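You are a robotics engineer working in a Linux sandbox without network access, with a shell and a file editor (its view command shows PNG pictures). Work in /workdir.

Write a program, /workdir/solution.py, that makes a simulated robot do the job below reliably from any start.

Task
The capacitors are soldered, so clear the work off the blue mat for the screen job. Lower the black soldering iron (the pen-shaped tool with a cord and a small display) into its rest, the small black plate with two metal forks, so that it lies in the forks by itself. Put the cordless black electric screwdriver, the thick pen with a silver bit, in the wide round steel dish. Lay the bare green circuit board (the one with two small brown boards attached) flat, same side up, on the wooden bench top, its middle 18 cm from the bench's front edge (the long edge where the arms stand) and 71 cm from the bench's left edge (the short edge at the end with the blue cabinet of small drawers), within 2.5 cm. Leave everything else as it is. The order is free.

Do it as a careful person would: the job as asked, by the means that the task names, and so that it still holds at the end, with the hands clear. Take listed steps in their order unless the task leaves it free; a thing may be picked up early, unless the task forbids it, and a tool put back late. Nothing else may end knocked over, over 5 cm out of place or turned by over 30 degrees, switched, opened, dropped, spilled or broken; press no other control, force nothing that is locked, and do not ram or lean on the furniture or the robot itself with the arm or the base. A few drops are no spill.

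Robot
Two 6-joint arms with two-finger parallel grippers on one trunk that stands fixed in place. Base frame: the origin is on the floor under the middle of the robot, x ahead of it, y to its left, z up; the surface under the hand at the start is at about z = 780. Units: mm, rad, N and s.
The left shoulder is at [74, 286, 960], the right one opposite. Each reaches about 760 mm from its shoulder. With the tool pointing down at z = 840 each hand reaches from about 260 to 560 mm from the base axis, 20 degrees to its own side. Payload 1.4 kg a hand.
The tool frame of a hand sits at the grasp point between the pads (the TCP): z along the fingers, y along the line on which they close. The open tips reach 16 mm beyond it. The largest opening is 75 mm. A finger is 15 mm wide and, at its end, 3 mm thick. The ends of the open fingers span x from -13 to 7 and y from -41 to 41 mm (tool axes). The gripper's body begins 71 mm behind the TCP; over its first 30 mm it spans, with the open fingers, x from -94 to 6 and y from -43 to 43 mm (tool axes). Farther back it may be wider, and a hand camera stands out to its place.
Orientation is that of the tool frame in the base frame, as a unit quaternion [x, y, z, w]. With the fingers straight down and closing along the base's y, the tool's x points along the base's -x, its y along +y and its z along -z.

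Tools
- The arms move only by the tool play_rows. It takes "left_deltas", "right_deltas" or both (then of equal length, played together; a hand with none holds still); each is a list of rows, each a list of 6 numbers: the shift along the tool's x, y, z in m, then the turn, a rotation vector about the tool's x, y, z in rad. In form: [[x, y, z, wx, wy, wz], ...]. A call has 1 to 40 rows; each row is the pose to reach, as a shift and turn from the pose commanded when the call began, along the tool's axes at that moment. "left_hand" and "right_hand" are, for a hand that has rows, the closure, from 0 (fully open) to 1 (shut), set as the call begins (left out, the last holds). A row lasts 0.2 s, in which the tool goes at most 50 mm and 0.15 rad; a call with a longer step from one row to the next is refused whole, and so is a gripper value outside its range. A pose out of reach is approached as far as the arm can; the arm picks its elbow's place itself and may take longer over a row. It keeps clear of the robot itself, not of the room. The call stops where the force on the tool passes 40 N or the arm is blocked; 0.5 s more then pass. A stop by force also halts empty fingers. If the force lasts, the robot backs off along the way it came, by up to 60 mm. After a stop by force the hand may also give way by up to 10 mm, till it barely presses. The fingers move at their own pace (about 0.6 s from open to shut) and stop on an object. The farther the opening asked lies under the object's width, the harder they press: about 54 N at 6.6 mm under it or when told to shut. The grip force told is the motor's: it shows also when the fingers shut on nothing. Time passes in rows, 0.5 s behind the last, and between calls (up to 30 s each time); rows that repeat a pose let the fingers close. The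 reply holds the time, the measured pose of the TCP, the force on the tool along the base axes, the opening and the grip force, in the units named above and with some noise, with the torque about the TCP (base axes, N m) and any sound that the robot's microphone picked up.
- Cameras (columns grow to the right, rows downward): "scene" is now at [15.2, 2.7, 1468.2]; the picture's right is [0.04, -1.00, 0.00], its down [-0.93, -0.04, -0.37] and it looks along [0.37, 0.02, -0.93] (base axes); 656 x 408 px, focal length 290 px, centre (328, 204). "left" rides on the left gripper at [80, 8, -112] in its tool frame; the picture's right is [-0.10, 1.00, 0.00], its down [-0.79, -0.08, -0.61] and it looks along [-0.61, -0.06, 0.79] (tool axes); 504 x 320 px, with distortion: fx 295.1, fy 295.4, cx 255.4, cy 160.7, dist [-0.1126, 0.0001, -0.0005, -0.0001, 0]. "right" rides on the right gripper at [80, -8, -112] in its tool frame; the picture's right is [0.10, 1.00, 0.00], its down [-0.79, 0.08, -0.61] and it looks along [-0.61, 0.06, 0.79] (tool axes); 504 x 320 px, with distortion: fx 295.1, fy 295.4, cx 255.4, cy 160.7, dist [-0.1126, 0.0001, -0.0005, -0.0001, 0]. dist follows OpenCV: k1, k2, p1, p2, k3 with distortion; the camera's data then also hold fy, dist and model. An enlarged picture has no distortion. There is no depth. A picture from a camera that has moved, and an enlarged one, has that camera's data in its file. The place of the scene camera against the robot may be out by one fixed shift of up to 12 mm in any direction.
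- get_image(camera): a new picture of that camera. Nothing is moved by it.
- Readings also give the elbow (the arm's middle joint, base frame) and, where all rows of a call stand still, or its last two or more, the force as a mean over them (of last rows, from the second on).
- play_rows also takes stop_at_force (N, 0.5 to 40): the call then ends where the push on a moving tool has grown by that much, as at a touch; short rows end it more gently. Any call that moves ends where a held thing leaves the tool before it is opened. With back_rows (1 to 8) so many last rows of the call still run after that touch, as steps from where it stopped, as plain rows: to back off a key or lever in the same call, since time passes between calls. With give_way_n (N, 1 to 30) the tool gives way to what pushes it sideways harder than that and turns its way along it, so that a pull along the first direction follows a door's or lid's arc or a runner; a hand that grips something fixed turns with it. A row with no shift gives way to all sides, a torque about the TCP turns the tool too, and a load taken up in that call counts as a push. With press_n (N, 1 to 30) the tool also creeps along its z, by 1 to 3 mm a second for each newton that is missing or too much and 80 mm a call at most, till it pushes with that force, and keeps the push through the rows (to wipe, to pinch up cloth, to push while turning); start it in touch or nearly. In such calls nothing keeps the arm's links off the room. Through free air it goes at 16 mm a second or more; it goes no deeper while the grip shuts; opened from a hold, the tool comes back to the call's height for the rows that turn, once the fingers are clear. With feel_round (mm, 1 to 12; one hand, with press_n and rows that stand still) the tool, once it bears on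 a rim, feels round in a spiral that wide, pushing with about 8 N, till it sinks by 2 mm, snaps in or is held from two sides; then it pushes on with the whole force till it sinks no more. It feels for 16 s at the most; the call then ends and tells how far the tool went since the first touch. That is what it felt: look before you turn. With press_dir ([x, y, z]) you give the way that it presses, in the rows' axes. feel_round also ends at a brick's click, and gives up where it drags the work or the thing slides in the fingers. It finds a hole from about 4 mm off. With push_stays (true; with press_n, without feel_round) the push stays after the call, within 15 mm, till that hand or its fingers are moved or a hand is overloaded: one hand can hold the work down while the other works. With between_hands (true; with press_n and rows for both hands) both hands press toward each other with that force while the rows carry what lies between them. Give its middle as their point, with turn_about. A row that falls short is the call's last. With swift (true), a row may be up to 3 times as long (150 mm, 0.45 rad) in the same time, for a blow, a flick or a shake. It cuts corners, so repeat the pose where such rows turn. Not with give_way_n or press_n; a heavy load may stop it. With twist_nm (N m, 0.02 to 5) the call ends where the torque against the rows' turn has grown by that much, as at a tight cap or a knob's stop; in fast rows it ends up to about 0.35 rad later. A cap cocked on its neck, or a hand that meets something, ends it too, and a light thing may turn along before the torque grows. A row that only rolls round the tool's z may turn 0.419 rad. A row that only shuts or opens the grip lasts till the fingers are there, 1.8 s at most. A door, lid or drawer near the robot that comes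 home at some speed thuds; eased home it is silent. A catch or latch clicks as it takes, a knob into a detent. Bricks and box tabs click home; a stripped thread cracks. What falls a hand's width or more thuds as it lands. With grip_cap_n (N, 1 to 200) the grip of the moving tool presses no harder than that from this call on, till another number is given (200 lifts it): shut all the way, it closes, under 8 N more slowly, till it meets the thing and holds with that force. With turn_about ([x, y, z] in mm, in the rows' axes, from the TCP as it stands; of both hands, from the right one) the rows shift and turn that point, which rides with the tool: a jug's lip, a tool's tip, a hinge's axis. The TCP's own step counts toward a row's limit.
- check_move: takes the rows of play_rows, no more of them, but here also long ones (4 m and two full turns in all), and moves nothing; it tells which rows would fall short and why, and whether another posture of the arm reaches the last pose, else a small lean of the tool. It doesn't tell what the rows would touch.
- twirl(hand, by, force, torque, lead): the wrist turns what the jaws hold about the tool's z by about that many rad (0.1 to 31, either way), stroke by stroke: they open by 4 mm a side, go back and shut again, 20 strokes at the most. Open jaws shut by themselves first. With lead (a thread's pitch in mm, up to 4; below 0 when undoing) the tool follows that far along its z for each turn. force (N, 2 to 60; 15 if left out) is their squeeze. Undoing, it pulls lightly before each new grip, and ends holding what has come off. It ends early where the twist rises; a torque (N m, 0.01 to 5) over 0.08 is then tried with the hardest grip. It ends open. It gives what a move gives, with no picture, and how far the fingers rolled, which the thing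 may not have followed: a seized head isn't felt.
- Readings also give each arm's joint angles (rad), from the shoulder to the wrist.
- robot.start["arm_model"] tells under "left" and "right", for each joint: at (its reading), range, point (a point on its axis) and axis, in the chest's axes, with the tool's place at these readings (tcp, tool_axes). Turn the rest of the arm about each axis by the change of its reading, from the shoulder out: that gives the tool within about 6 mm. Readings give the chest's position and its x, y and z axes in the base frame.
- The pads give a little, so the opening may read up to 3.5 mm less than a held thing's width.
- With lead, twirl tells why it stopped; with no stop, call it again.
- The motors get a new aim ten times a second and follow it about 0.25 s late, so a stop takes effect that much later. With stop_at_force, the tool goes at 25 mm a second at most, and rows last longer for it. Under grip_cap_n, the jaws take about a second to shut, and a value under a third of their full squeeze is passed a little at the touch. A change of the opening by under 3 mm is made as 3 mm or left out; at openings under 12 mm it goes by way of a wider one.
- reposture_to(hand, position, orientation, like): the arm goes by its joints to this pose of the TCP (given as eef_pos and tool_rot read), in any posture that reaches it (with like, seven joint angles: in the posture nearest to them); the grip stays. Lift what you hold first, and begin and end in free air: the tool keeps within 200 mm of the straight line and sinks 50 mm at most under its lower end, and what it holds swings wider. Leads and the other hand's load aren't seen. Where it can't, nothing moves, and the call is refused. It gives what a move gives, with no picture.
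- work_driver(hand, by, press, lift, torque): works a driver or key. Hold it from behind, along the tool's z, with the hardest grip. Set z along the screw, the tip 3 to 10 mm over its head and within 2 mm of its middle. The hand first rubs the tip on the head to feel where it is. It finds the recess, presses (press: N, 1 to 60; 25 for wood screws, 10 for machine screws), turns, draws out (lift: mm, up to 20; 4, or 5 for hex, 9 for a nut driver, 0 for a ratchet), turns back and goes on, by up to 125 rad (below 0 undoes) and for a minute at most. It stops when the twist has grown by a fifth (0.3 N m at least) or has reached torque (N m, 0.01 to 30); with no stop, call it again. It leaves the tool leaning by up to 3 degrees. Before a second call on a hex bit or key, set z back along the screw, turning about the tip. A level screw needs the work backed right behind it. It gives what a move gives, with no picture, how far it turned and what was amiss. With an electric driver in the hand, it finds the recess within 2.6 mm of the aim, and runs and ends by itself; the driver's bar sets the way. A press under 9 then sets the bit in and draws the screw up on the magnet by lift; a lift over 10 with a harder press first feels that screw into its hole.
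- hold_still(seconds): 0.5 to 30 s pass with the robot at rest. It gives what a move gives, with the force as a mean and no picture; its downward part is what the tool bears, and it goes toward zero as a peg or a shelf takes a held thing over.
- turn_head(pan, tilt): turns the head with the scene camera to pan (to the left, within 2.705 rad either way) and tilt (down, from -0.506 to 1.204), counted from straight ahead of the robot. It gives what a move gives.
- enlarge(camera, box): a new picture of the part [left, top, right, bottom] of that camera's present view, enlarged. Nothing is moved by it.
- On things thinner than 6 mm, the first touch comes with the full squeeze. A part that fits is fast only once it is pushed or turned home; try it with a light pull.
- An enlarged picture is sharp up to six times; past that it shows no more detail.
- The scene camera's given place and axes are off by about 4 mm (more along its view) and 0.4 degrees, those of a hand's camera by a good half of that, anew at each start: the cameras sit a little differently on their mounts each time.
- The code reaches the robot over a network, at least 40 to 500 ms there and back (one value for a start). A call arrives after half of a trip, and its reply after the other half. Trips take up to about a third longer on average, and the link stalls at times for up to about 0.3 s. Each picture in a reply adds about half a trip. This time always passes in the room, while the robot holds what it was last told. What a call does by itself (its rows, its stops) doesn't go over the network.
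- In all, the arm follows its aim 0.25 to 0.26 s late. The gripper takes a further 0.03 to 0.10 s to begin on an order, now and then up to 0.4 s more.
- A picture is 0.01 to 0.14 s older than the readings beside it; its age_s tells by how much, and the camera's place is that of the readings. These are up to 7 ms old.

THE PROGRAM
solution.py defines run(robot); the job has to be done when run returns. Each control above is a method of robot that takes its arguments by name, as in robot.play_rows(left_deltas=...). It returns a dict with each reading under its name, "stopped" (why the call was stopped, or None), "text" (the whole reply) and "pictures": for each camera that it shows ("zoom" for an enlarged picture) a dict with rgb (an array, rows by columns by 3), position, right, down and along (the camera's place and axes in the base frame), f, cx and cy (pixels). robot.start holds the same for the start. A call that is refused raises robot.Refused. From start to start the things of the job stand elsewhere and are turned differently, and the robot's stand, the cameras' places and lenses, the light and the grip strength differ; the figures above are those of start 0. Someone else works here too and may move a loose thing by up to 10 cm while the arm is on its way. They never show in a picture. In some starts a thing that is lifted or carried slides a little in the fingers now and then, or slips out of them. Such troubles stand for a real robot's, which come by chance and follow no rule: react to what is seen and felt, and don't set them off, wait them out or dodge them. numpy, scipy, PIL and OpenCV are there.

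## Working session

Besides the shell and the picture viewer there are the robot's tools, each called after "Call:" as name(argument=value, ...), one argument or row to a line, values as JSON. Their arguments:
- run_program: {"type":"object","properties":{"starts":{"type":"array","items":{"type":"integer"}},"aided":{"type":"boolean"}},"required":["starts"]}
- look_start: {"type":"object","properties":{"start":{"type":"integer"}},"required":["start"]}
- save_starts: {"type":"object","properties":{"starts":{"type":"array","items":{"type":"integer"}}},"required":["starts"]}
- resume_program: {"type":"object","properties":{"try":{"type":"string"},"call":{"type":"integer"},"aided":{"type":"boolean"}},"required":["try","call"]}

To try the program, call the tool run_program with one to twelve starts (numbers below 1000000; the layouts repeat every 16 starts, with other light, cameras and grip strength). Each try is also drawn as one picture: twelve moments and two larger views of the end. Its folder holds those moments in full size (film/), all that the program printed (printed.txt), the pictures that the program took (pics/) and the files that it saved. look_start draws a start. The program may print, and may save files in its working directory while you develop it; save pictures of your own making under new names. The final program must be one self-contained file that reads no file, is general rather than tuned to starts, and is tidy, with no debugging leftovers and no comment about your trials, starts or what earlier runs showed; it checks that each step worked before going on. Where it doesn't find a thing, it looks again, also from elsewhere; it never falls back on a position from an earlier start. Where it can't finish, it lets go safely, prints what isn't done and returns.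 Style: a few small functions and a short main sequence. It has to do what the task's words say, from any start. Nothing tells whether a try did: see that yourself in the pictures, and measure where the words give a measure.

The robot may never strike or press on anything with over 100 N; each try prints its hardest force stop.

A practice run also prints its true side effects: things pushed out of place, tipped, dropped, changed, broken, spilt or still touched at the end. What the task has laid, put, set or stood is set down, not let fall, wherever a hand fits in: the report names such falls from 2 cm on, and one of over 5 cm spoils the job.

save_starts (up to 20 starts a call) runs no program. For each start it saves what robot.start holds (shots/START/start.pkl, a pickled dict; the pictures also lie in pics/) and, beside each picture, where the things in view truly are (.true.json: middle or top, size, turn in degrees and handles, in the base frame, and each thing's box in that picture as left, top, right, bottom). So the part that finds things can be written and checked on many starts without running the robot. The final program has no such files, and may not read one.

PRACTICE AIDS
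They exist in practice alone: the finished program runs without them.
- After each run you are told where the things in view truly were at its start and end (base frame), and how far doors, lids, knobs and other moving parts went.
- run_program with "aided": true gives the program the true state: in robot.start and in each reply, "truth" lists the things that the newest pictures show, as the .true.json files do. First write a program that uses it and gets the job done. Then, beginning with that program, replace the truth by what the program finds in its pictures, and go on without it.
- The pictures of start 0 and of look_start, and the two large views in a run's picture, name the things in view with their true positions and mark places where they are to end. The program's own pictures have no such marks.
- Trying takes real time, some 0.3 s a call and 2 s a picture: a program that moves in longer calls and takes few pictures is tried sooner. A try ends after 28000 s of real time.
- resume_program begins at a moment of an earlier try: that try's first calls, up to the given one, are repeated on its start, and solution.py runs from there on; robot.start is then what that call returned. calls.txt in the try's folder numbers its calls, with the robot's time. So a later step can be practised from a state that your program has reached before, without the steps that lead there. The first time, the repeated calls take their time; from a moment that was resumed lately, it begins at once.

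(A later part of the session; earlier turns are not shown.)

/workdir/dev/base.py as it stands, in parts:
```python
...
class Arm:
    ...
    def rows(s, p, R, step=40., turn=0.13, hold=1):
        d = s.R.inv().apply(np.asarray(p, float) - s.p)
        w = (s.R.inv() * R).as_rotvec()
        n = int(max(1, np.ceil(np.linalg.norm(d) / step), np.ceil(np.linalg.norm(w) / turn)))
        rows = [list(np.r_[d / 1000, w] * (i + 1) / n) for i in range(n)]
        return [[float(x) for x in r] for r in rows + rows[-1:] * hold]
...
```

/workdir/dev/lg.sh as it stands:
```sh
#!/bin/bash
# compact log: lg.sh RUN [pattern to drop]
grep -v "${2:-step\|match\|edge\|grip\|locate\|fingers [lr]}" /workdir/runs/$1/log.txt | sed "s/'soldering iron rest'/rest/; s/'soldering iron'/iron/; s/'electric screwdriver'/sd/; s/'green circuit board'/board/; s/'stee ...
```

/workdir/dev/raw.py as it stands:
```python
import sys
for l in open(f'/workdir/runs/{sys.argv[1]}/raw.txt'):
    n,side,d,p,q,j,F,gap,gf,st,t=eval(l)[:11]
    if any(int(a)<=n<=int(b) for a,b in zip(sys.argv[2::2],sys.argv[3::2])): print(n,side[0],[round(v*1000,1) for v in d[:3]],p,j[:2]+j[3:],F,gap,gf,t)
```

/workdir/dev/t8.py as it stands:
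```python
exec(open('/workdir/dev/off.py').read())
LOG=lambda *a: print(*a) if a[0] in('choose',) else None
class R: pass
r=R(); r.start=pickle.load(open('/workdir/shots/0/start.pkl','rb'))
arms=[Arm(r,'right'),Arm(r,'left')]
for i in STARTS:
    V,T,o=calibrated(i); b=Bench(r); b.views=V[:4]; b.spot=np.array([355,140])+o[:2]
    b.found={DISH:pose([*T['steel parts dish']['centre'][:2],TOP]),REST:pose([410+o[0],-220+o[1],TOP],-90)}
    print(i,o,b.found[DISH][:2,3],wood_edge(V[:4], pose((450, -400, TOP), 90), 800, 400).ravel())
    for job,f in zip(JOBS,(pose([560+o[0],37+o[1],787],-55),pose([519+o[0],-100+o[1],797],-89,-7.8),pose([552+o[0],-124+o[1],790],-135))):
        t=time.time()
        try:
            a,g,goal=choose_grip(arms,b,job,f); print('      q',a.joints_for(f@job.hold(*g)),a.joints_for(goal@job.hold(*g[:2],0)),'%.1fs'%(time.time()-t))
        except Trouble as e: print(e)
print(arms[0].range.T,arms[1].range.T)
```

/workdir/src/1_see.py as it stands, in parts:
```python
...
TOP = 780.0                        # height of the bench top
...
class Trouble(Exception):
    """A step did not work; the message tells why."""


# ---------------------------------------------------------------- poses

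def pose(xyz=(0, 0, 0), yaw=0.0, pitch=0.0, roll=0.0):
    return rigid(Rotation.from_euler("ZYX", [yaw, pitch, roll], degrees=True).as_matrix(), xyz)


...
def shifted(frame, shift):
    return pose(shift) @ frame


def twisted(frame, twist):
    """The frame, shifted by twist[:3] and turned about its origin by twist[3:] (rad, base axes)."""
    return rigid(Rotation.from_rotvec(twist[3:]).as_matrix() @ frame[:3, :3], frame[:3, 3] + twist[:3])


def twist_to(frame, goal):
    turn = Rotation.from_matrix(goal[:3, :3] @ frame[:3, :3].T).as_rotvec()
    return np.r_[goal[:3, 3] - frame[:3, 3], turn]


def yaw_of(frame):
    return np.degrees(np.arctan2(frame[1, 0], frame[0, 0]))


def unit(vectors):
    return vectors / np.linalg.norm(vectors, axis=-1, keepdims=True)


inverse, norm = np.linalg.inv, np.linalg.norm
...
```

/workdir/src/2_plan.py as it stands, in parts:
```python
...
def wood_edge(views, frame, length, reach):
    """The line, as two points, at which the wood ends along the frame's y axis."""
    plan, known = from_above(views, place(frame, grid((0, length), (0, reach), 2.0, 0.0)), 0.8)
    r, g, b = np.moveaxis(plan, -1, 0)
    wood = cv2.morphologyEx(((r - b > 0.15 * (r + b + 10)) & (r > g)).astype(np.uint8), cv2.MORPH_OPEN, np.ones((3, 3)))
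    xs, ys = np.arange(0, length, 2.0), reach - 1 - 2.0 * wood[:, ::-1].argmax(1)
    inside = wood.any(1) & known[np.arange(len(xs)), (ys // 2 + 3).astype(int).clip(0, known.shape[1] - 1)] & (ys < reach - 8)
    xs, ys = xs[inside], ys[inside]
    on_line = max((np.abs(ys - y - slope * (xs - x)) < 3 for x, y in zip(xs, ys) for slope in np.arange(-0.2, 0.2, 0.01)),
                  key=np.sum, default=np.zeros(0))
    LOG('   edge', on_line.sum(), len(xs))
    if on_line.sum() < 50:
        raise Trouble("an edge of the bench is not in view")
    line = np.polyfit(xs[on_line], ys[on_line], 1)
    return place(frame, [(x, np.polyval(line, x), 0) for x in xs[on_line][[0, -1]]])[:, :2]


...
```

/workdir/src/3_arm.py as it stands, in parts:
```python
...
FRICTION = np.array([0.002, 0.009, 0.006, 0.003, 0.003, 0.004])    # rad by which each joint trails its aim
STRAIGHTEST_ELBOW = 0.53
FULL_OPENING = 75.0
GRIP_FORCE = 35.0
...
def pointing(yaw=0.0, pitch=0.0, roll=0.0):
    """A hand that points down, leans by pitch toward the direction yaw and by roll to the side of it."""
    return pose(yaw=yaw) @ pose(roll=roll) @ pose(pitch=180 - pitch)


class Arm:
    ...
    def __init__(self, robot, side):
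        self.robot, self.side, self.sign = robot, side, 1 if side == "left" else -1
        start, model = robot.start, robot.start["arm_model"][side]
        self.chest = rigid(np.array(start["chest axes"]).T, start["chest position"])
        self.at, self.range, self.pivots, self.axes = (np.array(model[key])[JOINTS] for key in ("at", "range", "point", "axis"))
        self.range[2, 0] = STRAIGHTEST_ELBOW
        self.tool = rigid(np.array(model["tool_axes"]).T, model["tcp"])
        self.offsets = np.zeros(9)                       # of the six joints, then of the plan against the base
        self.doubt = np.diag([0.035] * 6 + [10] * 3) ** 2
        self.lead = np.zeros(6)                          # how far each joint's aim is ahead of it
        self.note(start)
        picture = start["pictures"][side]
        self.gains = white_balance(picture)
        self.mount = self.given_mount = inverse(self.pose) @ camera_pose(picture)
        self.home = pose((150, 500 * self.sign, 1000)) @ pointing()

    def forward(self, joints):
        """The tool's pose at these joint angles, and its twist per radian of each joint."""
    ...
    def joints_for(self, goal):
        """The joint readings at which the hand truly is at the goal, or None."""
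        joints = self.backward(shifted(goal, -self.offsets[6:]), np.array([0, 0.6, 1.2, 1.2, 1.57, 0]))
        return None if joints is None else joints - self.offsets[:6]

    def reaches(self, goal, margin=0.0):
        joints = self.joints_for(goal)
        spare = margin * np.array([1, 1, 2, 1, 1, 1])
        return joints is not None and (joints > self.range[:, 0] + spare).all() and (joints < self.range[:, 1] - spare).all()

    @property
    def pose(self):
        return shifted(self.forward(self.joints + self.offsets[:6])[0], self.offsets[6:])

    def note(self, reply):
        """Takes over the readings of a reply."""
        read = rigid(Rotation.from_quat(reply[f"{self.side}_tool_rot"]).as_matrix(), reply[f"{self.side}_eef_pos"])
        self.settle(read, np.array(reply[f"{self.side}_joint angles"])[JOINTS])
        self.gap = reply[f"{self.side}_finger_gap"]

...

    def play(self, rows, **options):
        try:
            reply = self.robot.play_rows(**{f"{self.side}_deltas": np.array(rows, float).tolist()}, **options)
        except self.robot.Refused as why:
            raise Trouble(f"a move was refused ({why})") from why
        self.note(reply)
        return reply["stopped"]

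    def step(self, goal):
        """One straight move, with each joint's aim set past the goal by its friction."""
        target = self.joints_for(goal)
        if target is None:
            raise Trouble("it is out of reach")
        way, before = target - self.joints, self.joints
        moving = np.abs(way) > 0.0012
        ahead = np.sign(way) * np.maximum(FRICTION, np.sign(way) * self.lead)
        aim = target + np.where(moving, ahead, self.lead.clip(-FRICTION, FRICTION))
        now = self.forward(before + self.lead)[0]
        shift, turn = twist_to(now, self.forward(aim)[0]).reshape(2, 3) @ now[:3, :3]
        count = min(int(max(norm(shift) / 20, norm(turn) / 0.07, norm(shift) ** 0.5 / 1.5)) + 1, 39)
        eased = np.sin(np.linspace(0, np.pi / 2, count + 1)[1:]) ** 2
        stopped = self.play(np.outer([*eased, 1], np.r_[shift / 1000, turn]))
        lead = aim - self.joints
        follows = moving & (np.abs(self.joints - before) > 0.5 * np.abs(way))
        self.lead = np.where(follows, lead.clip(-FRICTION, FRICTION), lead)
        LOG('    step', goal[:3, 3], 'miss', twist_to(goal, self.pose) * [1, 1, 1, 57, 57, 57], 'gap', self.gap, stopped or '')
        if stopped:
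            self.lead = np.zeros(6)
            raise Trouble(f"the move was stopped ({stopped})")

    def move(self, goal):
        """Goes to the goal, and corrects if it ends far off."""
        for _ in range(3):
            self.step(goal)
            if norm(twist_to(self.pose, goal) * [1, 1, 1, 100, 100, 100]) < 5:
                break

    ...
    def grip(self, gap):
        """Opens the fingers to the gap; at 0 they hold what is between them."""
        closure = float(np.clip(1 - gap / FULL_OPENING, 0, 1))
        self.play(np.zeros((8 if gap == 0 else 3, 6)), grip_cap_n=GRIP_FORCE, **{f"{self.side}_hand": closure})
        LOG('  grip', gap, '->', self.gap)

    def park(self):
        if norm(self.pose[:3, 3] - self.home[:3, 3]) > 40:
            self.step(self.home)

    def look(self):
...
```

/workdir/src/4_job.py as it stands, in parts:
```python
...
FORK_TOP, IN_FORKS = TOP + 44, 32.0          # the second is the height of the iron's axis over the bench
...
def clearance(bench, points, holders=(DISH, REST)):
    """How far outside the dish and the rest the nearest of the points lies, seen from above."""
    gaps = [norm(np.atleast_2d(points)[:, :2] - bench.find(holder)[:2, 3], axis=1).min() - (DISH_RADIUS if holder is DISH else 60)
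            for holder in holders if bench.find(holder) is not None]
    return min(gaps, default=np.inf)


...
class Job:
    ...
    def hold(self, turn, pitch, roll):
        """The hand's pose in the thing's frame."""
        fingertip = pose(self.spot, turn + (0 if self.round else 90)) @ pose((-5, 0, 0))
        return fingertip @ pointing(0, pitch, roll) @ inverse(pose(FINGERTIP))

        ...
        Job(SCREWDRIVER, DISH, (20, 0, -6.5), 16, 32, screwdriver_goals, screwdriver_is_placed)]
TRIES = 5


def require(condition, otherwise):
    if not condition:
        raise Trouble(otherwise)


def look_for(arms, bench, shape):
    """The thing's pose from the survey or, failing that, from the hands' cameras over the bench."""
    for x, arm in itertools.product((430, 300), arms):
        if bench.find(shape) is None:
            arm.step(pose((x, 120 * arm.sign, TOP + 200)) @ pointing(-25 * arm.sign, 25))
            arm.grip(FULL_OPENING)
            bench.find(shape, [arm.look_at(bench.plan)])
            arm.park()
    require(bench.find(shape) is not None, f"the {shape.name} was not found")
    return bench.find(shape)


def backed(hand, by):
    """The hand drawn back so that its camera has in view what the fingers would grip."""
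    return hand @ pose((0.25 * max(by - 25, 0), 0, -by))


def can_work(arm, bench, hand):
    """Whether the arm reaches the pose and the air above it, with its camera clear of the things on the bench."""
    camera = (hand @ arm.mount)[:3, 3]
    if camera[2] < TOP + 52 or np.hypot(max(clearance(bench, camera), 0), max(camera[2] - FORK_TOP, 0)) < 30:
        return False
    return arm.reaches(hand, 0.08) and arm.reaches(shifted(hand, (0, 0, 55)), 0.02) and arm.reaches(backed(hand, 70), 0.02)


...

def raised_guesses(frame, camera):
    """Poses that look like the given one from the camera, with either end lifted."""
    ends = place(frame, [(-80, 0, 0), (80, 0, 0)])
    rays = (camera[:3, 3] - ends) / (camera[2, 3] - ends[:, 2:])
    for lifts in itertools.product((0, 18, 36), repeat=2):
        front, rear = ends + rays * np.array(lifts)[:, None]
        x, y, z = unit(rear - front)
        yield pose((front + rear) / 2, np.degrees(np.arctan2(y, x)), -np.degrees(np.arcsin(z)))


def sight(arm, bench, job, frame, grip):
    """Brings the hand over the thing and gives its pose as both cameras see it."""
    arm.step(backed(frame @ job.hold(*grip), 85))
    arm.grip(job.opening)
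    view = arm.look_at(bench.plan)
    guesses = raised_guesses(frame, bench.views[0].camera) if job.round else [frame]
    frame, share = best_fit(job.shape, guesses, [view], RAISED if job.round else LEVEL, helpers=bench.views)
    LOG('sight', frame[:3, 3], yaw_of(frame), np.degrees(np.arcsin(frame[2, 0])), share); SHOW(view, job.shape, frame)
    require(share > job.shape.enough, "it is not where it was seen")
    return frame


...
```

```bash
cd /workdir; bash dev/lg.sh 010_start6 "match\|edge\|fingers [lr]\|locate" | awk '$1>=430' | cut -c1-130 | grep -v "^[0-9]* step.*gap 3[12]" | head -90; echo; bash dev/lg.sh 010_start10 "match\|edge\|fingers [lr]\|locate" | grep -B12 -A8 "left the tool" | cut -c1-130 | head -60
```

```text
434 grip 32 -> 31.90
438 TRUTH {iron: ([574, -92, 796], -88, 10), sd: ([602, -124, 790], -135, 0)}
439 TROUBLE the fingers met something on their way down
445 find circuit board [398.9 134.4 787. ] -61.64 0.97
445 DONE ['circuit board']
445 find screwdriver [ 604.4 -127.5 789.5] -134.98 0.73
445 choose right 180 16 0 [329.3 -39. 821.2] -134.98
447 grip 32 -> 31.90
448 sight [ 605.4 -127.5 788.5] -134.90 -0.05 0.56
448 choose right 180 16 0 [329.3 -39. 821.2] -134.90
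452 TRUTH {iron: ([575, -92, 797], -88, 10)}
452 near [ 605.3 -127.4 788.5] -135.15 0.63
462 grip 32 -> 31.90
466 TRUTH {iron: ([589, -87, 796], -98, 12)}
467 TROUBLE the fingers met something on their way down
473 find circuit board [398.9 134.4 787. ] -61.62 0.97
473 DONE ['circuit board']
473 find screwdriver [ 604.3 -127.7 789.5] -135.06 0.76
473 choose right 180 16 0 [329.3 -39.1 821.2] -135.06
475 grip 32 -> 31.90
476 sight [ 605. -126.8 789.5] -135.91 1.30 0.69
476 choose right 180 19 0 [329.7 -39.4 821.2] -135.91
480 near [ 605.6 -127.3 789.5] -135.04 0.47
490 TRUTH {iron: ([602, -80, 798], -102, 102), sd: ([603, -125, 790], -135, 6)}
492 grip 0 -> 14.90
493 step [ 593.4 -141. 821.8] miss [ -2.4 -0.9 -12.5 -0.2 0.9 -0.1] gap 14.90 
494 step [ 593.4 -141. 821.8] miss [-4.2 -1.6 -9.3 -0.6 1.1 -0.1] gap 14.90 
495 step [ 593.4 -141. 821.8] miss [-4.7 -1.7 -6. -0.6 1.3 -0.1] gap 14.90 
496 step [ 593.4 -141. 856.6] miss [ 0.3 -1. 9.1 0. -0.7 -0.1] gap 14.90 
497 step [ 593.4 -141. 856.6] miss [-1.4 -0.4 -7. -0.2 0.6 0. ] gap 14.90 
498 step [ 593.4 -141. 856.6] miss [ 1.5 -1. 4. 0. -0.2 0.1] gap 14.90 
499 !! TEXT right joints allow a turn about the tool's z of: [2.094, -2.094] | heard: click, click | stops so far: 2, the hardest 
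499 step [312. -56.5 856.6] miss [13.3 -1.3 0.8 -0.2 -1.1 0.6] gap 0.00 stopped in row 15 (right hand): the held thing left the to
500 step [325.4 -57.7 857.4] miss [ 0. 0.1 0.1 -0. -0. 0. ] gap 0.00 
501 grip 32 -> 32.10
505 TRUTH {iron: ([471, -120, 788], -57, 87), sd: ([560, -158, 791], -73, 120), rest: ([458, -222, 802], -92, 0)}
506 TROUBLE the move was stopped (stopped in row 15 (right hand): the held thing left the tool)
512 find circuit board [398.9 134.4 787. ] -61.66 1.00
512 DONE ['circuit board']
512 find screwdriver [ 563.5 -162.3 789.5] -72.99 0.84
512 choose right 180 10 0 [298.9 -31.5 821.2] -72.99
514 grip 32 -> 32.10
515 TRUTH {nip: ([633, -155, 786], -90, 2)}
515 sight [ 560.4 -161. 793.3] -72.87 -0.27 0.83
515 choose right 180 10 -8 [298.9 -31.5 821.2] -72.87
519 near [ 560.6 -161. 793.3] -73.36 0.79
527 grip 0 -> 15.10
528 step [ 568.6 -182. 823. ] miss [-5.3 -2.3 -8. -0.4 1.7 -0. ] gap 15.10 
529 step [ 568.6 -182. 823. ] miss [-1.2 -0.4 -2.3 -0.2 0.5 0.1] gap 15.10 
530 step [ 570.1 -181.5 856.3] miss [11.8 3.4 11.3 1.2 -3.7 0.2] gap 15.10 
531 step [ 570.1 -181.5 856.3] miss [31.7 8.3 -0.6 2. -7. -0. ] gap 15.10 
532 step [ 570.1 -181.5 856.3] miss [ 19.6 5.8 -12.8 0.9 -3.7 -0. ] gap 15.10 
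533 step [305.3 -52.4 856.3] miss [-34.5 -10.3 48.6 -3.1 8.1 -0.9] gap 14.90 
534 step [305.3 -52.4 856.3] miss [-10.6 -10. 3.9 0. 0.2 -0.3] gap 14.90 
535 step [305.3 -52.4 856.3] miss [-1.4 -1.8 1.9 0.5 -0.2 0.3] gap 14.90 
536 TRUTH {sd: ([296, -41, 836], -72, 121)}
536 holder [-0.1 1.6 -0. -0. -0. 0.1] 0.48
536 in hand [-0. -0. 0.2 0. -0.4 -0. ] 0.97
537 step [305.9 -54.2 847.1] miss [-0.7 -4.8 -2.3 -1. 0.1 0.1] gap 14.90 
538 step [305.9 -54.2 847.1] miss [-0.1 -1.2 -1. -0.2 0. 0.2] gap 14.90 
539 step [305.8 -55.3 841.1] miss [-1.7 -0.3 -1.5 0.1 0.2 0.1] gap 14.90 
540 step [305.8 -55. 834.7] miss [-0.4 -0.7 -0.9 -0. 0.3 -0.1] gap 14.90 
541 step [305.8 -54.8 828.7] miss [-1.3 1.1 3.7 0.4 0.2 0. ] gap 14.90 
542 step [305.8 -54.8 827.4] miss [-0.5 1.2 3.2 0.8 0.4 -0. ] gap 14.90 
543 step [305.9 -54.7 825.6] miss [-0.5 0.7 3.8 0.7 0.3 0.1] gap 14.90 
543 put down: height 4.18
544 TRUTH {sd: ([299, -32, 820], -72, 120)}
545 step [306.5 -52.7 829.8] miss [-0.7 -1.2 0.9 0.3 0. 0. ] gap 14.90 
546 grip 32 -> 31.90
550 TRUTH {sd: ([298, -32, 820], -72, 118)}
557 find circuit board [398.9 134.4 787. ] -61.59 0.97
557 screwdriver placed? [302.6 -37.3 819.2] -71.37 -14.20 0.80
557 DONE ['circuit board', 'screwdriver']
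557 iron placed? [ 72.2 -2. -32. 0.2 -2.5 -32. ] 0.22
557 real time 1945.94 cpu 126.44

130 step [511.8 -84.8 843.3] miss [-2.3 -1.8 -1.5 -0.1 0.7 0. ] gap 27.90 
131 step [512. -78.8 833.7] miss [ 2.4 1.7 2. 0.4 -0.7 0. ] gap 27.90 
132 near [512.5 -50.7 797.3] -91.85 0.95
133 step [511.5 -76.8 829.1] miss [-2.3 0.4 -3.7 -0.3 0.2 -0.2] gap 27.90 
134 step [509.9 -74.7 820.7] miss [-1.6 -0.5 -1.5 -0.4 0.3 -0.2] gap 27.90 
135 step [510.8 -72.6 815.2] miss [-0.7 -0.5 -0.3 -0.2 -0. 0.2] gap 27.90 
136 step [511.5 -70.8 810.5] miss [ 0.4 1.5 1.7 0.2 -0.4 0.1] gap 27.90 
137 step [511.9 -69.9 808.2] miss [-0.2 0.7 -1.5 0.1 -0.1 0.2] gap 27.90 
139 step [513.3 -68.9 806.5] miss [-3.7 -0.3 -5.7 -0.3 0.5 -0.1] gap 27.90 
140 grip 0 -> 13.90
141 step [509.3 -68.9 818.6] miss [-3.6 -1.1 -9.3 -0.5 1.1 0. ] gap 13.90 
142 step [509.3 -68.9 818.6] miss [ 0.1 0.8 1.7 0.1 -0.1 0.1] gap 13.90 
143 !! TEXT right joints allow a turn about the tool's z of: [1.571, -0.873] | stopped in row 5 (right hand): the held thing left 
143 step [509.2 -70.1 854.5] miss [-2.1 1.9 1.2 -0. -0.4 0.3] gap 0.00 stopped in row 5 (right hand): the held thing left the tool
144 step [507.1 -68.2 855.8] miss [-0. -0. 0.1 0. -0. -0. ] gap 0.00 
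145 grip 28 -> 28.10
146 step [507. -71. 862.2] miss [ 0.2 0.9 -1.1 -0. 0.2 -0. ] gap 28.10 
147 step [506.7 -78.6 878.5] miss [ 1.8 -0.4 -2.4 -0.4 0.4 -0.2] gap 28.10 
148 step [506.7 -78.6 923.5] miss [ 0.3 -0.6 -4.6 -0.3 0.4 0.2] gap 28.10 
149 TRUTH {iron: ([513, -32, 795], -89, 9)}
150 step [ 150. -500. 1000.] miss [-2.1 3.3 -3.2 0. 0.4 -0.3] gap 28.10 
150 TROUBLE the move was stopped (stopped in row 5 (right hand): the held thing left the tool)
156 find circuit board [355.3 187.7 787. ] -54.93 0.95
156 DONE ['circuit board']
156 find soldering iron [513. -37.6 789. ] -84.92 0.90
156 choose right 180 25 0 [ 406.4 -149. 812. ] -90.14
157 step [ 519.2 -107.2 868.2] miss [ 1.9 -9.3 -2.6 -0.9 -0.2 -0.5] gap 28.10 
158 grip 28 -> 28.10
159 sight [507.9 -37.4 796.2] -89.39 6.49 0.83
159 choose right 180 28 0 [ 406.4 -149. 812. ] -90.14
```

```bash
cd /workdir; python3 dev/t8.py 2>&1 | cut -c1-150; grep -h "out of reach" runs/010_start8/log.txt | head -3 | cut -c1-400
```

```text
0 [0. 0. 0.] [344. -48.] [ 178.79 -400.    179.1   398.  ]
choose right 0 31 0 [355. 140. 785.] -55.0
      q [0.62 1.16 0.78 0.66 1.58 0.01] [1.05 0.86 1.35 0.43 1.79 0.39] 0.3s
choose right 180 13 0 [ 410. -203.  812.] -89.99999999999999
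      q [ 0.44  1.08  0.86  1.17  1.49 -1.15] [ 0.24  0.47  1.88  0.74  1.35 -1.32] 0.0s
choose right 180 10 0 [365.48 -26.52 821.18] -135.0
      q [ 0.34  1.1   0.86  1.03  1.5  -0.44] [ 0.72  0.38  2.04  0.29  1.54 -0.06] 0.0s
1 [ 0. 50.  0.] [265.  17.] [ 180.97 -400.    178.34  398.  ]
choose left 0 19 0 [355. 190. 785.] -55.0
      q [0.41 1.12 0.8  1.05 1.85 0.99] [0.36 0.27 2.27 0.41 1.84 0.95] 0.2s
choose right 180 25 0 [ 410. -144.  812.] -89.99999999999999
      q [ 0.45  1.07  0.87  1.07  1.3  -1.12] [ 0.29  0.47  1.89  0.65  1.15 -1.25] 0.1s
choose right 180 16 0 [286.48  38.48 821.18] -135.0
      q [ 0.41  1.05  0.95  0.88  1.47 -0.36] [1.02 0.31 2.17 0.13 1.69 0.21] 0.0s
2 [ 0. 50.  0.] [259. -62.] [ 177.43 -400.    179.59  398.  ]
choose left 0 19 0 [355. 190. 785.] -55.0
      q [0.41 1.12 0.8  1.05 1.85 0.99] [0.36 0.27 2.27 0.41 1.84 0.95] 0.2s
choose right 180 25 0 [ 410. -144.  812.] -89.99999999999999
      q [ 0.45  1.07  0.87  1.07  1.3  -1.12] [ 0.29  0.47  1.89  0.65  1.15 -1.25] 0.1s
choose right 180 16 0 [280.48 -40.52 821.18] -135.0
      q [ 0.41  1.05  0.95  0.88  1.47 -0.36] [0.89 0.08 2.46 0.06 1.62 0.09] 0.0s
3 [ 0. 50.  0.] [323.  -4.] [ 176.27 -400.    179.16  398.  ]
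choose left 0 19 0 [355. 190. 785.] -55.0
      q [0.41 1.12 0.8  1.05 1.85 0.99] [0.36 0.27 2.27 0.41 1.84 0.95] 0.2s
choose right 180 25 0 [ 410. -144.  812.] -89.99999999999999
      q [ 0.45  1.07  0.87  1.07  1.3  -1.12] [ 0.29  0.47  1.89  0.65  1.15 -1.25] 0.1s
choose right 180 16 0 [344.48  17.48 821.18] -135.0
      q [ 0.41  1.05  0.95  0.88  1.47 -0.36] [0.85 0.36 2.1  0.14 1.6  0.06] 0.0s
4 [ 0. 50.  0.] [248.  18.] [ 177.93 -400.    179.43  398.  ]
choose left 0 19 0 [355. 190. 785.] -55.0
      q [0.41 1.12 0.8  1.05 1.85 0.99] [0.36 0.27 2.27 0.41 1.84 0.95] 0.2s
choose right 180 25 0 [ 410. -144.  812.] -89.99999999999999
      q [ 0.45  1.07  0.87  1.07  1.3  -1.12] [ 0.29  0.47  1.89  0.65  1.15 -1.25] 0.1s
choose right 180 16 0 [269.48  39.48 821.18] -135.0
      q [ 0.41  1.05  0.95  0.88  1.47 -0.36] [1.07 0.29 2.2  0.13 1.72 0.25] 0.0s
5 [  0. 100.   0.] [314.  65.] [ 179.58 -400.    180.75  398.  ]
choose left 0 13 0 [355. 240. 785.] -55.0
      q [0.29 1.1  0.84 1.07 1.75 0.88] [0.14 0.27 2.26 0.44 1.73 0.74] 0.2s
choose right 180 34 0 [410. -94. 812.] -89.99999999999999
      q [ 0.49  1.1   0.84  0.99  1.17 -1.05] [ 0.35  0.49  1.9   0.53  1.02 -1.16] 0.1s
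choose right 180 19 0 [335.48  86.48 821.18] -135.0
      q [ 0.49  1.1   0.85  0.87  1.48 -0.28] [0.99 0.49 1.92 0.14 1.68 0.17] 0.0s
6 [50.  0.  0.] [305. -57.] [ 217.97 -400.    219.37  398.  ]
choose right 0 40 0 [405. 140. 785.] -55.0
      q [ 0.57  1.21  0.75  0.48  1.55 -0.03] [0.99 0.86 1.44 0.19 1.81 0.29] 0.4s
choose right 180 19 -8 [ 460. -194.  812.] -89.99999999999999
      q [ 0.38  1.1   0.83  1.02  1.43 -1.23] [ 0.19  0.62  1.63  0.83  1.25 -1.38] 0.2s
choose right 180 22 0 [326.48 -35.52 821.18] -135.0
      q [ 0.27  1.1   0.87  0.84  1.39 -0.48] [ 0.78  0.15  2.44 -0.1   1.57 -0.  ] 0.1s
7 [  0. 100.   0.] [261. -20.] [ 180.47 -400.    180.95  398.  ]
choose left 0 13 0 [355. 240. 785.] -55.0
      q [0.29 1.1  0.84 1.07 1.75 0.88] [0.14 0.27 2.26 0.44 1.73 0.74] 0.2s
choose right 180 34 0 [410. -94. 812.] -89.99999999999999
      q [ 0.49  1.1   0.84  0.99  1.17 -1.05] [ 0.35  0.49  1.9   0.53  1.02 -1.16] 0.2s
choose right 180 19 0 [282.48   1.48 821.18] -135.0
      q [ 0.49  1.1   0.85  0.87  1.48 -0.28] [0.98 0.18 2.38 0.   1.68 0.16] 0.1s
8 [  0. 100.   0.] [251. -79.] [ 176.86 -400.    177.65  398.  ]
choose left 0 13 0 [355. 240. 785.] -55.0
      q [0.29 1.1  0.84 1.07 1.75 0.88] [0.14 0.27 2.26 0.44 1.73 0.74] 0.2s
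choose right 180 34 0 [410. -94. 812.] -89.99999999999999
      q [ 0.49  1.1   0.84  0.99  1.17 -1.05] [ 0.35  0.49  1.9   0.53  1.02 -1.16] 0.1s
choose right 180 19 0 [272.48 -57.52 821.18] -135.0
      q [ 0.49  1.1   0.85  0.87  1.48 -0.28] [ 0.87 -0.01  2.59 -0.03  1.62  0.07] 0.0s
9 [ 0. 50.  0.] [282.  16.] [ 176.32 -400.    179.51  398.  ]
choose left 0 19 0 [355. 190. 785.] -55.0
      q [0.41 1.12 0.8  1.05 1.85 0.99] [0.36 0.27 2.27 0.41 1.84 0.95] 0.2s
choose right 180 25 0 [ 410. -144.  812.] -89.99999999999999
      q [ 0.45  1.07  0.87  1.07  1.3  -1.12] [ 0.29  0.47  1.89  0.65  1.15 -1.25] 0.1s
choose right 180 16 0 [303.48  37.48 821.18] -135.0
      q [ 0.41  1.05  0.95  0.88  1.47 -0.36] [0.98 0.34 2.14 0.14 1.67 0.17] 0.0s
13 [0. 0. 0.] [260. -73.] [ 179.31 -400.    178.59  398.  ]
choose right 0 31 0 [355. 140. 785.] -55.0
      q [0.62 1.16 0.78 0.66 1.58 0.01] [1.05 0.86 1.35 0.43 1.79 0.39] 0.3s
choose right 180 13 0 [ 410. -194.  812.] -89.99999999999999
      q [ 0.44  1.08  0.86  1.17  1.49 -1.15] [ 0.26  0.48  1.87  0.74  1.35 -1.3 ] 0.0s
choose right 180 10 0 [281.48 -51.52 821.18] -135.0
      q [ 0.34  1.1   0.86  1.03  1.5  -0.44] [0.85 0.12 2.37 0.21 1.6  0.06] 0.0s
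15 [0. 0. 0.] [285. -35.] [ 178.97 -400.    179.48  398.  ]
choose right 0 31 0 [355. 140. 785.] -55.0
      q [0.62 1.16 0.78 0.66 1.58 0.01] [1.05 0.86 1.35 0.43 1.79 0.39] 0.3s
choose right 180 13 0 [ 410. -194.  812.] -89.99999999999999
      q [ 0.44  1.08  0.86  1.17  1.49 -1.15] [ 0.26  0.48  1.87  0.74  1.35 -1.3 ] 0.0s
choose right 180 10 0 [306.48 -13.52 821.18] -135.0
      q [ 0.34  1.1   0.86  1.03  1.5  -0.44] [0.87 0.27 2.18 0.25 1.61 0.08] 0.0s
[[-2.58 -1.54  0.53 -1.54  0.03 -2.06]
 [ 3.02  2.06  3.05  1.54  3.11  2.06]] [[-2.58 -1.54  0.53 -1.54  0.03 -2.06]
 [ 3.02  2.06  3.05  1.54  3.11  2.06]]
131 !! TEXT right hand out of reach, approached as far as the arm can: row 2 (row 2: the arm would meet the robot's body; short by 5.0 mm and 0.017 rad) | right joints allow a turn about the tool's z of: [2.094, -1.222]
132 !! TEXT right hand out of reach, approached as far as the arm can: row 1 (row 1: the arm would meet the robot's body; short by 3.0 mm and 0.0 rad) | right joints allow a turn about the tool's z of: [2.094, -1.222]
140 !! TEXT right hand out of reach, approached as far as the arm can: row 7 (row 7: the arm would meet the robot's body; short by 3.0 mm and 0.0 rad) | right joints allow a turn about the tool's z of: [2.269, -2.269]
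```

```bash
cd /workdir; bash dev/lg.sh 010_start8 "match\|edge\|fingers [lr]\|locate" | awk '$1>=108' | cut -c1-200; python3 dev/raw.py 010_start8 128 141; grep -rn "check_move" dev/*.py | head -5
```

```text
108 step [516. -54.8 849.7] miss [-0.3 3.8 1.3 0.3 0.1 0.6] gap 32.00 
109 step [522.6 -48.1 834.9] miss [-1.6 1.4 -0.5 0. 0.1 0. ] gap 32.00 
110 step [526.8 -43.8 825.3] miss [ 2. 2.1 0. 0.2 -0.3 0.1] gap 32.00 
111 near [550.5 -20.3 788.9] -134.85 0.55
112 step [528.4 -42.5 820.7] miss [ 0.7 4.8 0.5 -0. -0.1 0. ] gap 32.00 
113 step [530.1 -37.7 816.2] miss [ 7.7 4.8 9. 0.8 -1.6 0. ] gap 32.00 
114 step [529.6 -37.7 818.6] miss [ 0.7 1.2 -2.7 -0.1 -0.1 0.1] gap 32.00 
115 step [531.1 -37.7 811. ] miss [-1.7 0.8 -3. -0.2 0.2 -0. ] gap 32.00 
116 step [532.6 -37.6 803.4] miss [ 1.1 1. 1.8 -0.1 -0.2 -0.2] gap 32.00 
117 step [533.2 -37.6 800.1] miss [ 0.6 0.4 0.8 0.2 -0.1 0.1] gap 32.00 
119 step [533.2 -37.9 800.8] miss [ 0.5 0.7 -0.1 -0. -0.1 -0. ] gap 32.00 
120 grip 0 -> 15.40
121 step [533.3 -36. 818.7] miss [-0.2 -0.9 -2.9 -0.4 0.7 -0.1] gap 15.40 
122 step [533.3 -36. 856.6] miss [ 0. -0.3 -6.1 -0.5 0.6 0. ] gap 15.40 
123 step [533.3 -36. 856.6] miss [ 0.5 1.2 2.3 -0. -0.2 -0.3] gap 15.40 
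124 step [252.5 -71.3 856.6] miss [ 0.5 -2.5 0.5 0.2 -0.7 0.2] gap 15.40 
125 TRUTH {sd: ([269, -66, 842], -135, 9)}
125 holder [ 1.3 -0.4 0. 0. -0. -4.6] 0.66
125 in hand [-0.2 0. 0.3 0. -0.3 -0. ] 0.93
126 step [251. -72.8 846.5] miss [-0.7 -1.4 0.5 0. -0.5 -0.6] gap 15.40 
127 step [250.4 -74. 842. ] miss [-1. -0.8 0.5 0.2 -0.2 -0. ] gap 15.40 
128 step [250.5 -73.8 837.6] miss [-0.4 0.7 -0.7 -0.2 -0.1 0. ] gap 15.00 
129 step [250.6 -73.6 831.8] miss [-1. -0.3 -1.7 0. -0.2 -0. ] gap 15.00 
130 step [250.8 -73.3 825.1] miss [ 0.1 -0.6 2. 0.3 0.2 -0.2] gap 15.00 
131 !! TEXT right hand out of reach, approached as far as the arm can: row 2 (row 2: the arm would meet the robot's body; short by 5.0 mm and 0.017 rad) | right joints al
131 step [250.8 -73.2 822.2] miss [ 0.1 -0.7 5. 0.3 0.2 -0.2] gap 15.00 
132 !! TEXT right hand out of reach, approached as far as the arm can: row 1 (row 1: the arm would meet the robot's body; short by 3.0 mm and 0.0 rad) | right joints allo
132 step [250.8 -73.2 822.2] miss [ 0.2 -0.7 5. 0.3 0.2 -0.2] gap 15.00 
132 put down: height 2.64
133 TRUTH {sd: ([269, -60, 820], -135, 13)}
134 step [250.2 -74.3 826.8] miss [ 0.8 -2.3 4.6 0.1 0.5 -0.2] gap 15.00 
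135 grip 32 -> 32.00
136 step [248.1 -79.2 837.1] miss [-1.6 -4.2 5.9 -0.1 0.5 -0.2] gap 32.00 
137 step [241.1 -86.5 852. ] miss [ 3.7 2.3 6.4 1.1 -0.6 0. ] gap 32.00 
138 step [241.1 -86.5 897. ] miss [ 2.3 1.1 7.6 1.3 -0.6 -0.2] gap 32.00 
139 TRUTH {sd: ([270, -61, 820], -136, 12)}
140 !! TEXT right hand out of reach, approached as far as the arm can: row 7 (row 7: the arm would meet the robot's body; short by 3.0 mm and 0.0 rad) | right joints allo
140 step [ 150. -500. 1000.] miss [ 76.4 330.5 -72.5 11.7 -26.6 33.7] gap 32.00 
146 find circuit board [359.5 248. 787. ] -55.04 0.94
146 find iron's rest [ 408. -116.7 780. ] 90.06 0.80
146 iron placed? [ -4.6 1.6 -32. 67.4 4.9 -32. ] 0.58
146 screwdriver placed? [269.4 -57.2 816.7] -135.93 -11.56 0.78
146 DONE ['circuit board', iron, 'screwdriver']
146 real time 427.18 cpu 34.25
128 r [0.8, -0.2, 5.1] [248.1, -70.4, 838.5] [0.89, -0.075, 2.595, -0.005, 1.614, 0.115] [-0.6, -0.1, 0.3] 15.0 31.7 220.4
129 r [7.2, -1.3, 4.9] [247.7, -71.1, 831.8] [0.89, -0.054, 2.615, -0.045, 1.613, 0.115] [-1.6, -0.2, 1.8] 15.0 31.6 221.7
130 r [5.2, -0.9, 5.2] [249.0, -71.2, 828.9] [0.881, -0.04, 2.615, -0.059, 1.602, 0.115] [-0.8, 0.2, 3.1] 15.0 30.8 223.0
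131 r [2.5, 0.5, 4.3] [249.0, -71.2, 828.9] [0.881, -0.04, 2.615, -0.059, 1.602, 0.115] [-1.7, -0.9, 2.9] 15.0 30.6 224.2
132 r [2.6, 0.5, 4.2] [249.1, -71.2, 828.9] [0.881, -0.04, 2.615, -0.059, 1.602, 0.115] [-0.7, -0.3, 4.0] 15.0 31.0 225.1
134 r [-5.2, -1.0, -8.5] [249.2, -73.9, 833.1] [0.869, -0.061, 2.609, -0.026, 1.592, 0.112] [0.7, 1.6, -3.4] 15.0 30.6 226.9
135 r [0.0, 0.0, 0.0] [249.0, -73.7, 833.0] [0.869, -0.061, 2.609, -0.026, 1.59, 0.112] [0.5, 1.7, -1.2] 32.0 0.0 228.4
136 r [-0.7, -2.1, -14.0] [244.7, -80.8, 844.6] [0.86, -0.133, 2.608, 0.052, 1.583, 0.112] [0.9, 0.8, -1.9] 32.0 0.0 230.0
137 r [-2.9, 2.3, -13.7] [242.9, -81.7, 860.2] [0.864, -0.209, 2.608, 0.099, 1.583, 0.112] [0.5, 0.2, -0.8] 32.0 0.0 231.5
138 r [-31.0, 3.9, -37.8] [241.3, -83.1, 906.4] [0.866, -0.325, 2.482, 0.339, 1.585, 0.117] [1.4, -0.6, -2.1] 32.0 0.0 233.4
140 r [225.8, -242.3, -295.3] [226.1, -167.6, 928.4] [0.609, -0.569, 2.48, 0.702, 1.503, 0.052] [1.4, 3.5, -0.1] 32.0 0.1 235.8
```

```bash
cd /workdir; cp -r src src_v2; python3 - <<'EOF'
import re
p='src/3_arm.py'; s=open(p).read()
s=s.replace('''STRAIGHTEST_ELBOW = 0.53
''','''ELBOW_RANGE = 0.53, 2.5            # straighter, the arm is weak; more folded, the hand meets the trunk
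''')
s=s.replace("self.range[2, 0] = STRAIGHTEST_ELBOW","self.range[2] = ELBOW_RANGE")
s=s.replace('''        self.lead = np.zeros(6)                          # how far each joint's aim is ahead of it
        self.note(start)
''','''        self.lag = np.zeros(6)                           # how far each joint that has stuck is behind its aim
        self.note(start)
        self.command = self.pose
''')
s=s.replace('''        self.home = pose((150, 500 * self.sign, 1000)) @ pointing()
''','''        self.home, self.ready = (pose((x, y * self.sign, 1000)) @ pointing() for x, y in ((150, 500), (350, 320)))
''')
old=s[s.index("    def play(self"):s.index("    def move(self")]
new='''    def play(self, rows, **options):
        """Plays the rows and keeps track of the commanded pose."""
        try:
            reply = self.robot.play_rows(**{f"{self.side}_deltas": (rows / [1000, 1000, 1000, 1, 1, 1]).tolist()}, **options)
        except self.robot.Refused as why:
            raise Trouble(f"a move was refused ({why})") from why
        self.note(reply)
        self.command = self.command @ twisted(np.eye(4), rows[-1])
        if reply["stopped"] or "out of reach" in reply["text"]:
            self.command = self.forward(self.joints)[0]
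        return reply["stopped"]

    def step(self, goal):
        """One straight move, with each joint's aim set past the goal by its friction."""
        target, before = self.joints_for(goal), self.joints
        require(target is not None, "it is out of reach")
        way = np.sign(target - before) * (np.abs(target - before) > 0.0012)
        aim = target + way * np.maximum(FRICTION, way * self.lag)
        shift, turn = twist_to(self.command, self.forward(aim)[0]).reshape(2, 3) @ self.command[:3, :3]
        count = min(int(max(norm(shift) / 20, norm(turn) / 0.07, norm(shift) ** 0.5 / 1.5)) + 1, 39)
        eased = np.sin(np.linspace(0, np.pi / 2, count + 1)[1:]) ** 2
        stopped = self.play(np.outer([*eased, 1], np.r_[shift, turn]))
        stuck = (way != 0) & (way * (self.joints - before) < 0.5 * np.abs(target - before)) & (not stopped)
        self.lag = np.where(stuck, aim - self.joints, 0)
        LOG('    step', goal[:3, 3], 'miss', twist_to(goal, self.pose) * [1, 1, 1, 57, 57, 57], 'gap', self.gap, stopped or '')
        require(not stopped, f"the move was stopped ({stopped})")
        require(norm(self.pose[:3, 3] - goal[:3, 3]) < 30, "the arm was held back")

'''
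s=s.replace(old,new)
s=s.replace('''    def park(self):
        if norm(self.pose[:3, 3] - self.home[:3, 3]) > 40:
            self.step(self.home)
''','''    def go(self, goal):
        """A long move through the air, which swings round the shoulder on the way from or to the home pose."""
        if (self.pose[0, 3] < 200) != (goal[0, 3] < 200):
            self.step(self.ready)
        self.step(goal)

    def park(self):
        if norm(self.pose[:3, 3] - self.home[:3, 3]) > 40:
            self.go(self.home)
''')
open(p,'w').write(s)

p='src/1_see.py'; s=open(p).read()
s=s.replace('''    """A step did not work; the message tells why."""
''','''    """A step did not work; the message tells why."""


def require(condition, otherwise):
    if not condition:
        raise Trouble(otherwise)
''')
open(p,'w').write(s)

p='src/2_plan.py'; s=open(p).read()
s=s.replace('''    if on_line.sum() < 50:
        raise Trouble("an edge of the bench is not in view")
''','''    require(on_line.sum() >= 50, "an edge of the bench is not in view")
''')
open(p,'w').write(s)

p='src/4_job.py'; s=open(p).read()
s=s.replace('''def require(condition, otherwise):
    if not condition:
        raise Trouble(otherwise)


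''','')
s=s.replace("TRIES = 5","TRIES = 7")
s=s.replace("arm.step(pose((x, 120 * arm.sign, TOP + 200))","arm.go(pose((x, 120 * arm.sign, TOP + 200))")
s=s.replace("arm.step(backed(frame @ job.hold(*grip), 85))","arm.go(backed(frame @ job.hold(*grip), 85))")
old=s[s.index("def can_work"):s.index("def raised_guesses")]
new='''def lifted(hand, by):
    """The hand raised, and drawn in a little so that the arm does not stretch farther."""
    return shifted(hand, (*(-0.25 * by * unit(hand[:2, 3])), by))


def can_work(arm, bench, hand, margin):
    """Whether the arm reaches the pose and the air above it, with its camera clear of the things on the bench."""
    camera = (hand @ arm.mount)[:3, 3]
    if camera[2] < TOP + 52 or np.hypot(max(clearance(bench, camera), 0), max(camera[2] - FORK_TOP, 0)) < 30:
        return False
    return arm.reaches(hand, margin) and arm.reaches(lifted(hand, 60), margin / 2) and arm.reaches(backed(hand, 70), 0)


def choose_grip(arms, bench, job, frame):
    """The arm and the most upright grip with which the thing can be both taken and put down, and where it goes."""
    goals = job.goals(bench, frame)
    require(goals, "its place is not free")
    rolls = (0, 8, -8, 16, -16, 24, -24) if job.round else (0,)
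    grips = sorted(itertools.product((0, 180), range(4, 47, 3), rolls),
                   key=lambda grip: abs(grip[1] - 10) + 2 * abs(grip[2]) + 30 * (job.round and not grip[0]))
    for margin, (turn, pitch, roll), arm in itertools.product((0.36, 0.16), grips, arms):
        if can_work(arm, bench, frame @ job.hold(turn, pitch, roll), margin):
            for goal in goals:
                if can_work(arm, bench, goal @ job.hold(turn, pitch, 0), margin):
                    LOG('choose', arm.side, margin, turn, pitch, roll, goal[:3, 3], yaw_of(goal))
                    return arm, (turn, pitch, roll), goal
    raise Trouble("no hand reaches it")


'''
s=s.replace(old,new)
open(p,'w').write(s)

p='src/3_arm.py'; s=open(p).read()
old=s[s.index("    def reaches"):s.index("    @property")]
new='''    def reaches(self, goal, margin):
        """Whether the hand gets to the goal within the joints' ranges, with the elbow bent by the margin to spare."""
        joints = self.joints_for(goal)
        if joints is None or joints[2] < ELBOW_RANGE[0] + margin:
            return False
        return (joints > self.range[:, 0] + 0.06).all() and (joints < self.range[:, 1] - 0.06).all()

'''
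s=s.replace(old,new)
open(p,'w').write(s)
EOF
python3 dev/t8.py 2>&1 | cut -c1-150
```

```text
0 [0. 0. 0.] [344. -48.] [ 178.79 -400.    179.1   398.  ]
choose right 0.36 0 34 0 [355. 140. 785.] -55.0
      q [0.62 1.08 0.95 0.52 1.58 0.01] [1.06 0.83 1.44 0.33 1.82 0.38] 0.3s
choose right 0.36 180 16 0 [ 410. -203.  812.] -89.99999999999999
      q [ 0.42  1.05  0.92  1.12  1.44 -1.17] [ 0.21  0.46  1.89  0.73  1.3  -1.35] 0.0s
choose right 0.36 180 13 0 [365.48 -26.52 821.18] -135.0
      q [ 0.33  1.02  1.    0.92  1.47 -0.45] [ 0.72  0.34  2.1   0.21  1.54 -0.06] 0.0s
1 [ 0. 50.  0.] [265.  17.] [ 180.97 -400.    178.34  398.  ]
choose left 0.36 0 25 0 [355. 190. 785.] -55.0
      q [0.44 1.03 0.97 0.91 1.95 1.01] [0.42 0.23 2.33 0.34 1.94 0.99] 0.3s
choose right 0.36 180 10 -8 [ 410. -144.  812.] -89.99999999999999
      q [ 0.56  1.07  0.9   1.04  1.61 -1.05] [ 0.42  0.54  1.77  0.76  1.41 -1.15] 0.1s
choose right 0.36 180 16 0 [286.48  38.48 821.18] -135.0
      q [ 0.41  1.05  0.95  0.88  1.47 -0.36] [1.02 0.31 2.17 0.13 1.69 0.21] 0.0s
2 [ 0. 50.  0.] [259. -62.] [ 177.43 -400.    179.59  398.  ]
choose left 0.36 0 25 0 [355. 190. 785.] -55.0
      q [0.44 1.03 0.97 0.91 1.95 1.01] [0.42 0.23 2.33 0.34 1.94 0.99] 0.3s
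choose right 0.36 180 10 -8 [ 410. -144.  812.] -89.99999999999999
      q [ 0.56  1.07  0.9   1.04  1.61 -1.05] [ 0.42  0.54  1.77  0.76  1.41 -1.15] 0.1s
choose right 0.36 180 16 0 [288.35 -54.14 821.18] -165.0
      q [ 0.41  1.05  0.95  0.88  1.47 -0.36] [0.96 0.13 2.39 0.19 1.91 0.63] 0.0s
3 [ 0. 50.  0.] [323.  -4.] [ 176.27 -400.    179.16  398.  ]
choose left 0.36 0 25 0 [355. 190. 785.] -55.0
      q [0.44 1.03 0.97 0.91 1.95 1.01] [0.42 0.23 2.33 0.34 1.94 0.99] 0.3s
choose right 0.36 180 10 -8 [ 410. -144.  812.] -89.99999999999999
      q [ 0.56  1.07  0.9   1.04  1.61 -1.05] [ 0.42  0.54  1.77  0.76  1.41 -1.15] 0.1s
choose right 0.36 180 16 0 [344.48  17.48 821.18] -135.0
      q [ 0.41  1.05  0.95  0.88  1.47 -0.36] [0.85 0.36 2.1  0.14 1.6  0.06] 0.0s
4 [ 0. 50.  0.] [248.  18.] [ 177.93 -400.    179.43  398.  ]
choose left 0.36 0 25 0 [355. 190. 785.] -55.0
      q [0.44 1.03 0.97 0.91 1.95 1.01] [0.42 0.23 2.33 0.34 1.94 0.99] 0.3s
choose right 0.36 180 10 -8 [ 410. -144.  812.] -89.99999999999999
      q [ 0.56  1.07  0.9   1.04  1.61 -1.05] [ 0.42  0.54  1.77  0.76  1.41 -1.15] 0.1s
choose right 0.36 180 16 0 [269.48  39.48 821.18] -135.0
      q [ 0.41  1.05  0.95  0.88  1.47 -0.36] [1.07 0.29 2.2  0.13 1.72 0.25] 0.0s
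5 [  0. 100.   0.] [314.  65.] [ 179.58 -400.    180.75  398.  ]
choose left 0.36 0 16 0 [355. 240. 785.] -55.0
      q [0.3  1.04 0.94 0.99 1.79 0.89] [0.17 0.24 2.3  0.4  1.77 0.76] 0.2s
choose right 0.36 180 37 0 [410. -94. 812.] -89.99999999999999
      q [ 0.47  1.06  0.92  0.92  1.12 -1.06] [ 0.32  0.49  1.92  0.5   0.96 -1.17] 0.2s
choose right 0.36 180 22 0 [335.48  86.48 821.18] -135.0
      q [ 0.49  1.03  1.    0.74  1.46 -0.28] [0.99 0.47 1.99 0.05 1.69 0.17] 0.1s
6 [50.  0.  0.] [305. -57.] [ 217.97 -400.    219.37  398.  ]
choose right 0.16 0 40 0 [405. 140. 785.] -55.0
      q [ 0.57  1.21  0.75  0.48  1.55 -0.03] [0.99 0.86 1.44 0.19 1.81 0.29] 0.6s
choose right 0.36 180 25 -8 [ 460. -194.  812.] -89.99999999999999
      q [ 0.34  1.05  0.93  0.94  1.33 -1.26] [ 0.14  0.62  1.65  0.81  1.14 -1.42] 0.2s
choose right 0.36 180 25 0 [335.38 -57.   821.18] -180.0
      q [ 0.26  1.03  1.01  0.72  1.36 -0.48] [0.95 0.23 2.32 0.14 2.12 0.82] 0.1s
7 [  0. 100.   0.] [261. -20.] [ 180.47 -400.    180.95  398.  ]
choose left 0.36 0 16 0 [355. 240. 785.] -55.0
      q [0.3  1.04 0.94 0.99 1.79 0.89] [0.17 0.24 2.3  0.4  1.77 0.76] 0.2s
choose right 0.36 180 37 0 [410. -94. 812.] -89.99999999999999
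      q [ 0.47  1.06  0.92  0.92  1.12 -1.06] [ 0.32  0.49  1.92  0.5   0.96 -1.17] 0.2s
choose right 0.36 180 22 0 [290.35 -12.14 821.18] -165.0
      q [ 0.49  1.03  1.    0.74  1.46 -0.28] [1.08 0.22 2.32 0.13 2.03 0.71] 0.1s
8 [  0. 100.   0.] [251. -79.] [ 176.86 -400.    177.65  398.  ]
choose left 0.36 0 16 0 [355. 240. 785.] -55.0
      q [0.3  1.04 0.94 0.99 1.79 0.89] [0.17 0.24 2.3  0.4  1.77 0.76] 0.2s
choose right 0.36 180 37 0 [410. -94. 812.] -89.99999999999999
      q [ 0.47  1.06  0.92  0.92  1.12 -1.06] [ 0.32  0.49  1.92  0.5   0.96 -1.17] 0.2s
choose right 0.36 180 22 0 [243.14 -49.65 821.18] -75.0
      q [ 0.49  1.03  1.    0.74  1.46 -0.28] [ 0.66  0.12  2.41  0.32  0.98 -1.08] 0.1s
9 [ 0. 50.  0.] [282.  16.] [ 176.32 -400.    179.51  398.  ]
choose left 0.36 0 25 0 [355. 190. 785.] -55.0
      q [0.44 1.03 0.97 0.91 1.95 1.01] [0.42 0.23 2.33 0.34 1.94 0.99] 0.3s
choose right 0.36 180 10 -8 [ 410. -144.  812.] -89.99999999999999
      q [ 0.56  1.07  0.9   1.04  1.61 -1.05] [ 0.42  0.54  1.77  0.76  1.41 -1.15] 0.1s
choose right 0.36 180 16 0 [303.48  37.48 821.18] -135.0
      q [ 0.41  1.05  0.95  0.88  1.47 -0.36] [0.98 0.34 2.14 0.14 1.67 0.17] 0.0s
13 [0. 0. 0.] [260. -73.] [ 179.31 -400.    178.59  398.  ]
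choose right 0.36 0 34 0 [355. 140. 785.] -55.0
      q [0.62 1.08 0.95 0.52 1.58 0.01] [1.06 0.83 1.44 0.33 1.82 0.38] 0.3s
choose right 0.36 180 16 0 [ 410. -194.  812.] -89.99999999999999
      q [ 0.42  1.05  0.92  1.12  1.44 -1.17] [ 0.24  0.47  1.88  0.73  1.3  -1.32] 0.0s
choose right 0.36 180 13 0 [286.31 -57.81 821.18] -150.0
      q [ 0.33  1.02  1.    0.92  1.47 -0.45] [0.89 0.1  2.42 0.16 1.74 0.32] 0.0s
15 [0. 0. 0.] [285. -35.] [ 178.97 -400.    179.48  398.  ]
choose right 0.36 0 34 0 [355. 140. 785.] -55.0
      q [0.62 1.08 0.95 0.52 1.58 0.01] [1.06 0.83 1.44 0.33 1.82 0.38] 0.3s
choose right 0.36 180 16 0 [ 410. -194.  812.] -89.99999999999999
      q [ 0.42  1.05  0.92  1.12  1.44 -1.17] [ 0.24  0.47  1.88  0.73  1.3  -1.32] 0.0s
choose right 0.36 180 13 0 [306.48 -13.52 821.18] -135.0
      q [ 0.33  1.02  1.    0.92  1.47 -0.45] [0.88 0.24 2.25 0.17 1.61 0.08] 0.0s
[[-2.58 -1.54  0.53 -1.54  0.03 -2.06]
 [ 3.02  2.06  2.5   1.54  3.11  2.06]] [[-2.58 -1.54  0.53 -1.54  0.03 -2.06]
 [ 3.02  2.06  2.5   1.54  3.11  2.06]]
```

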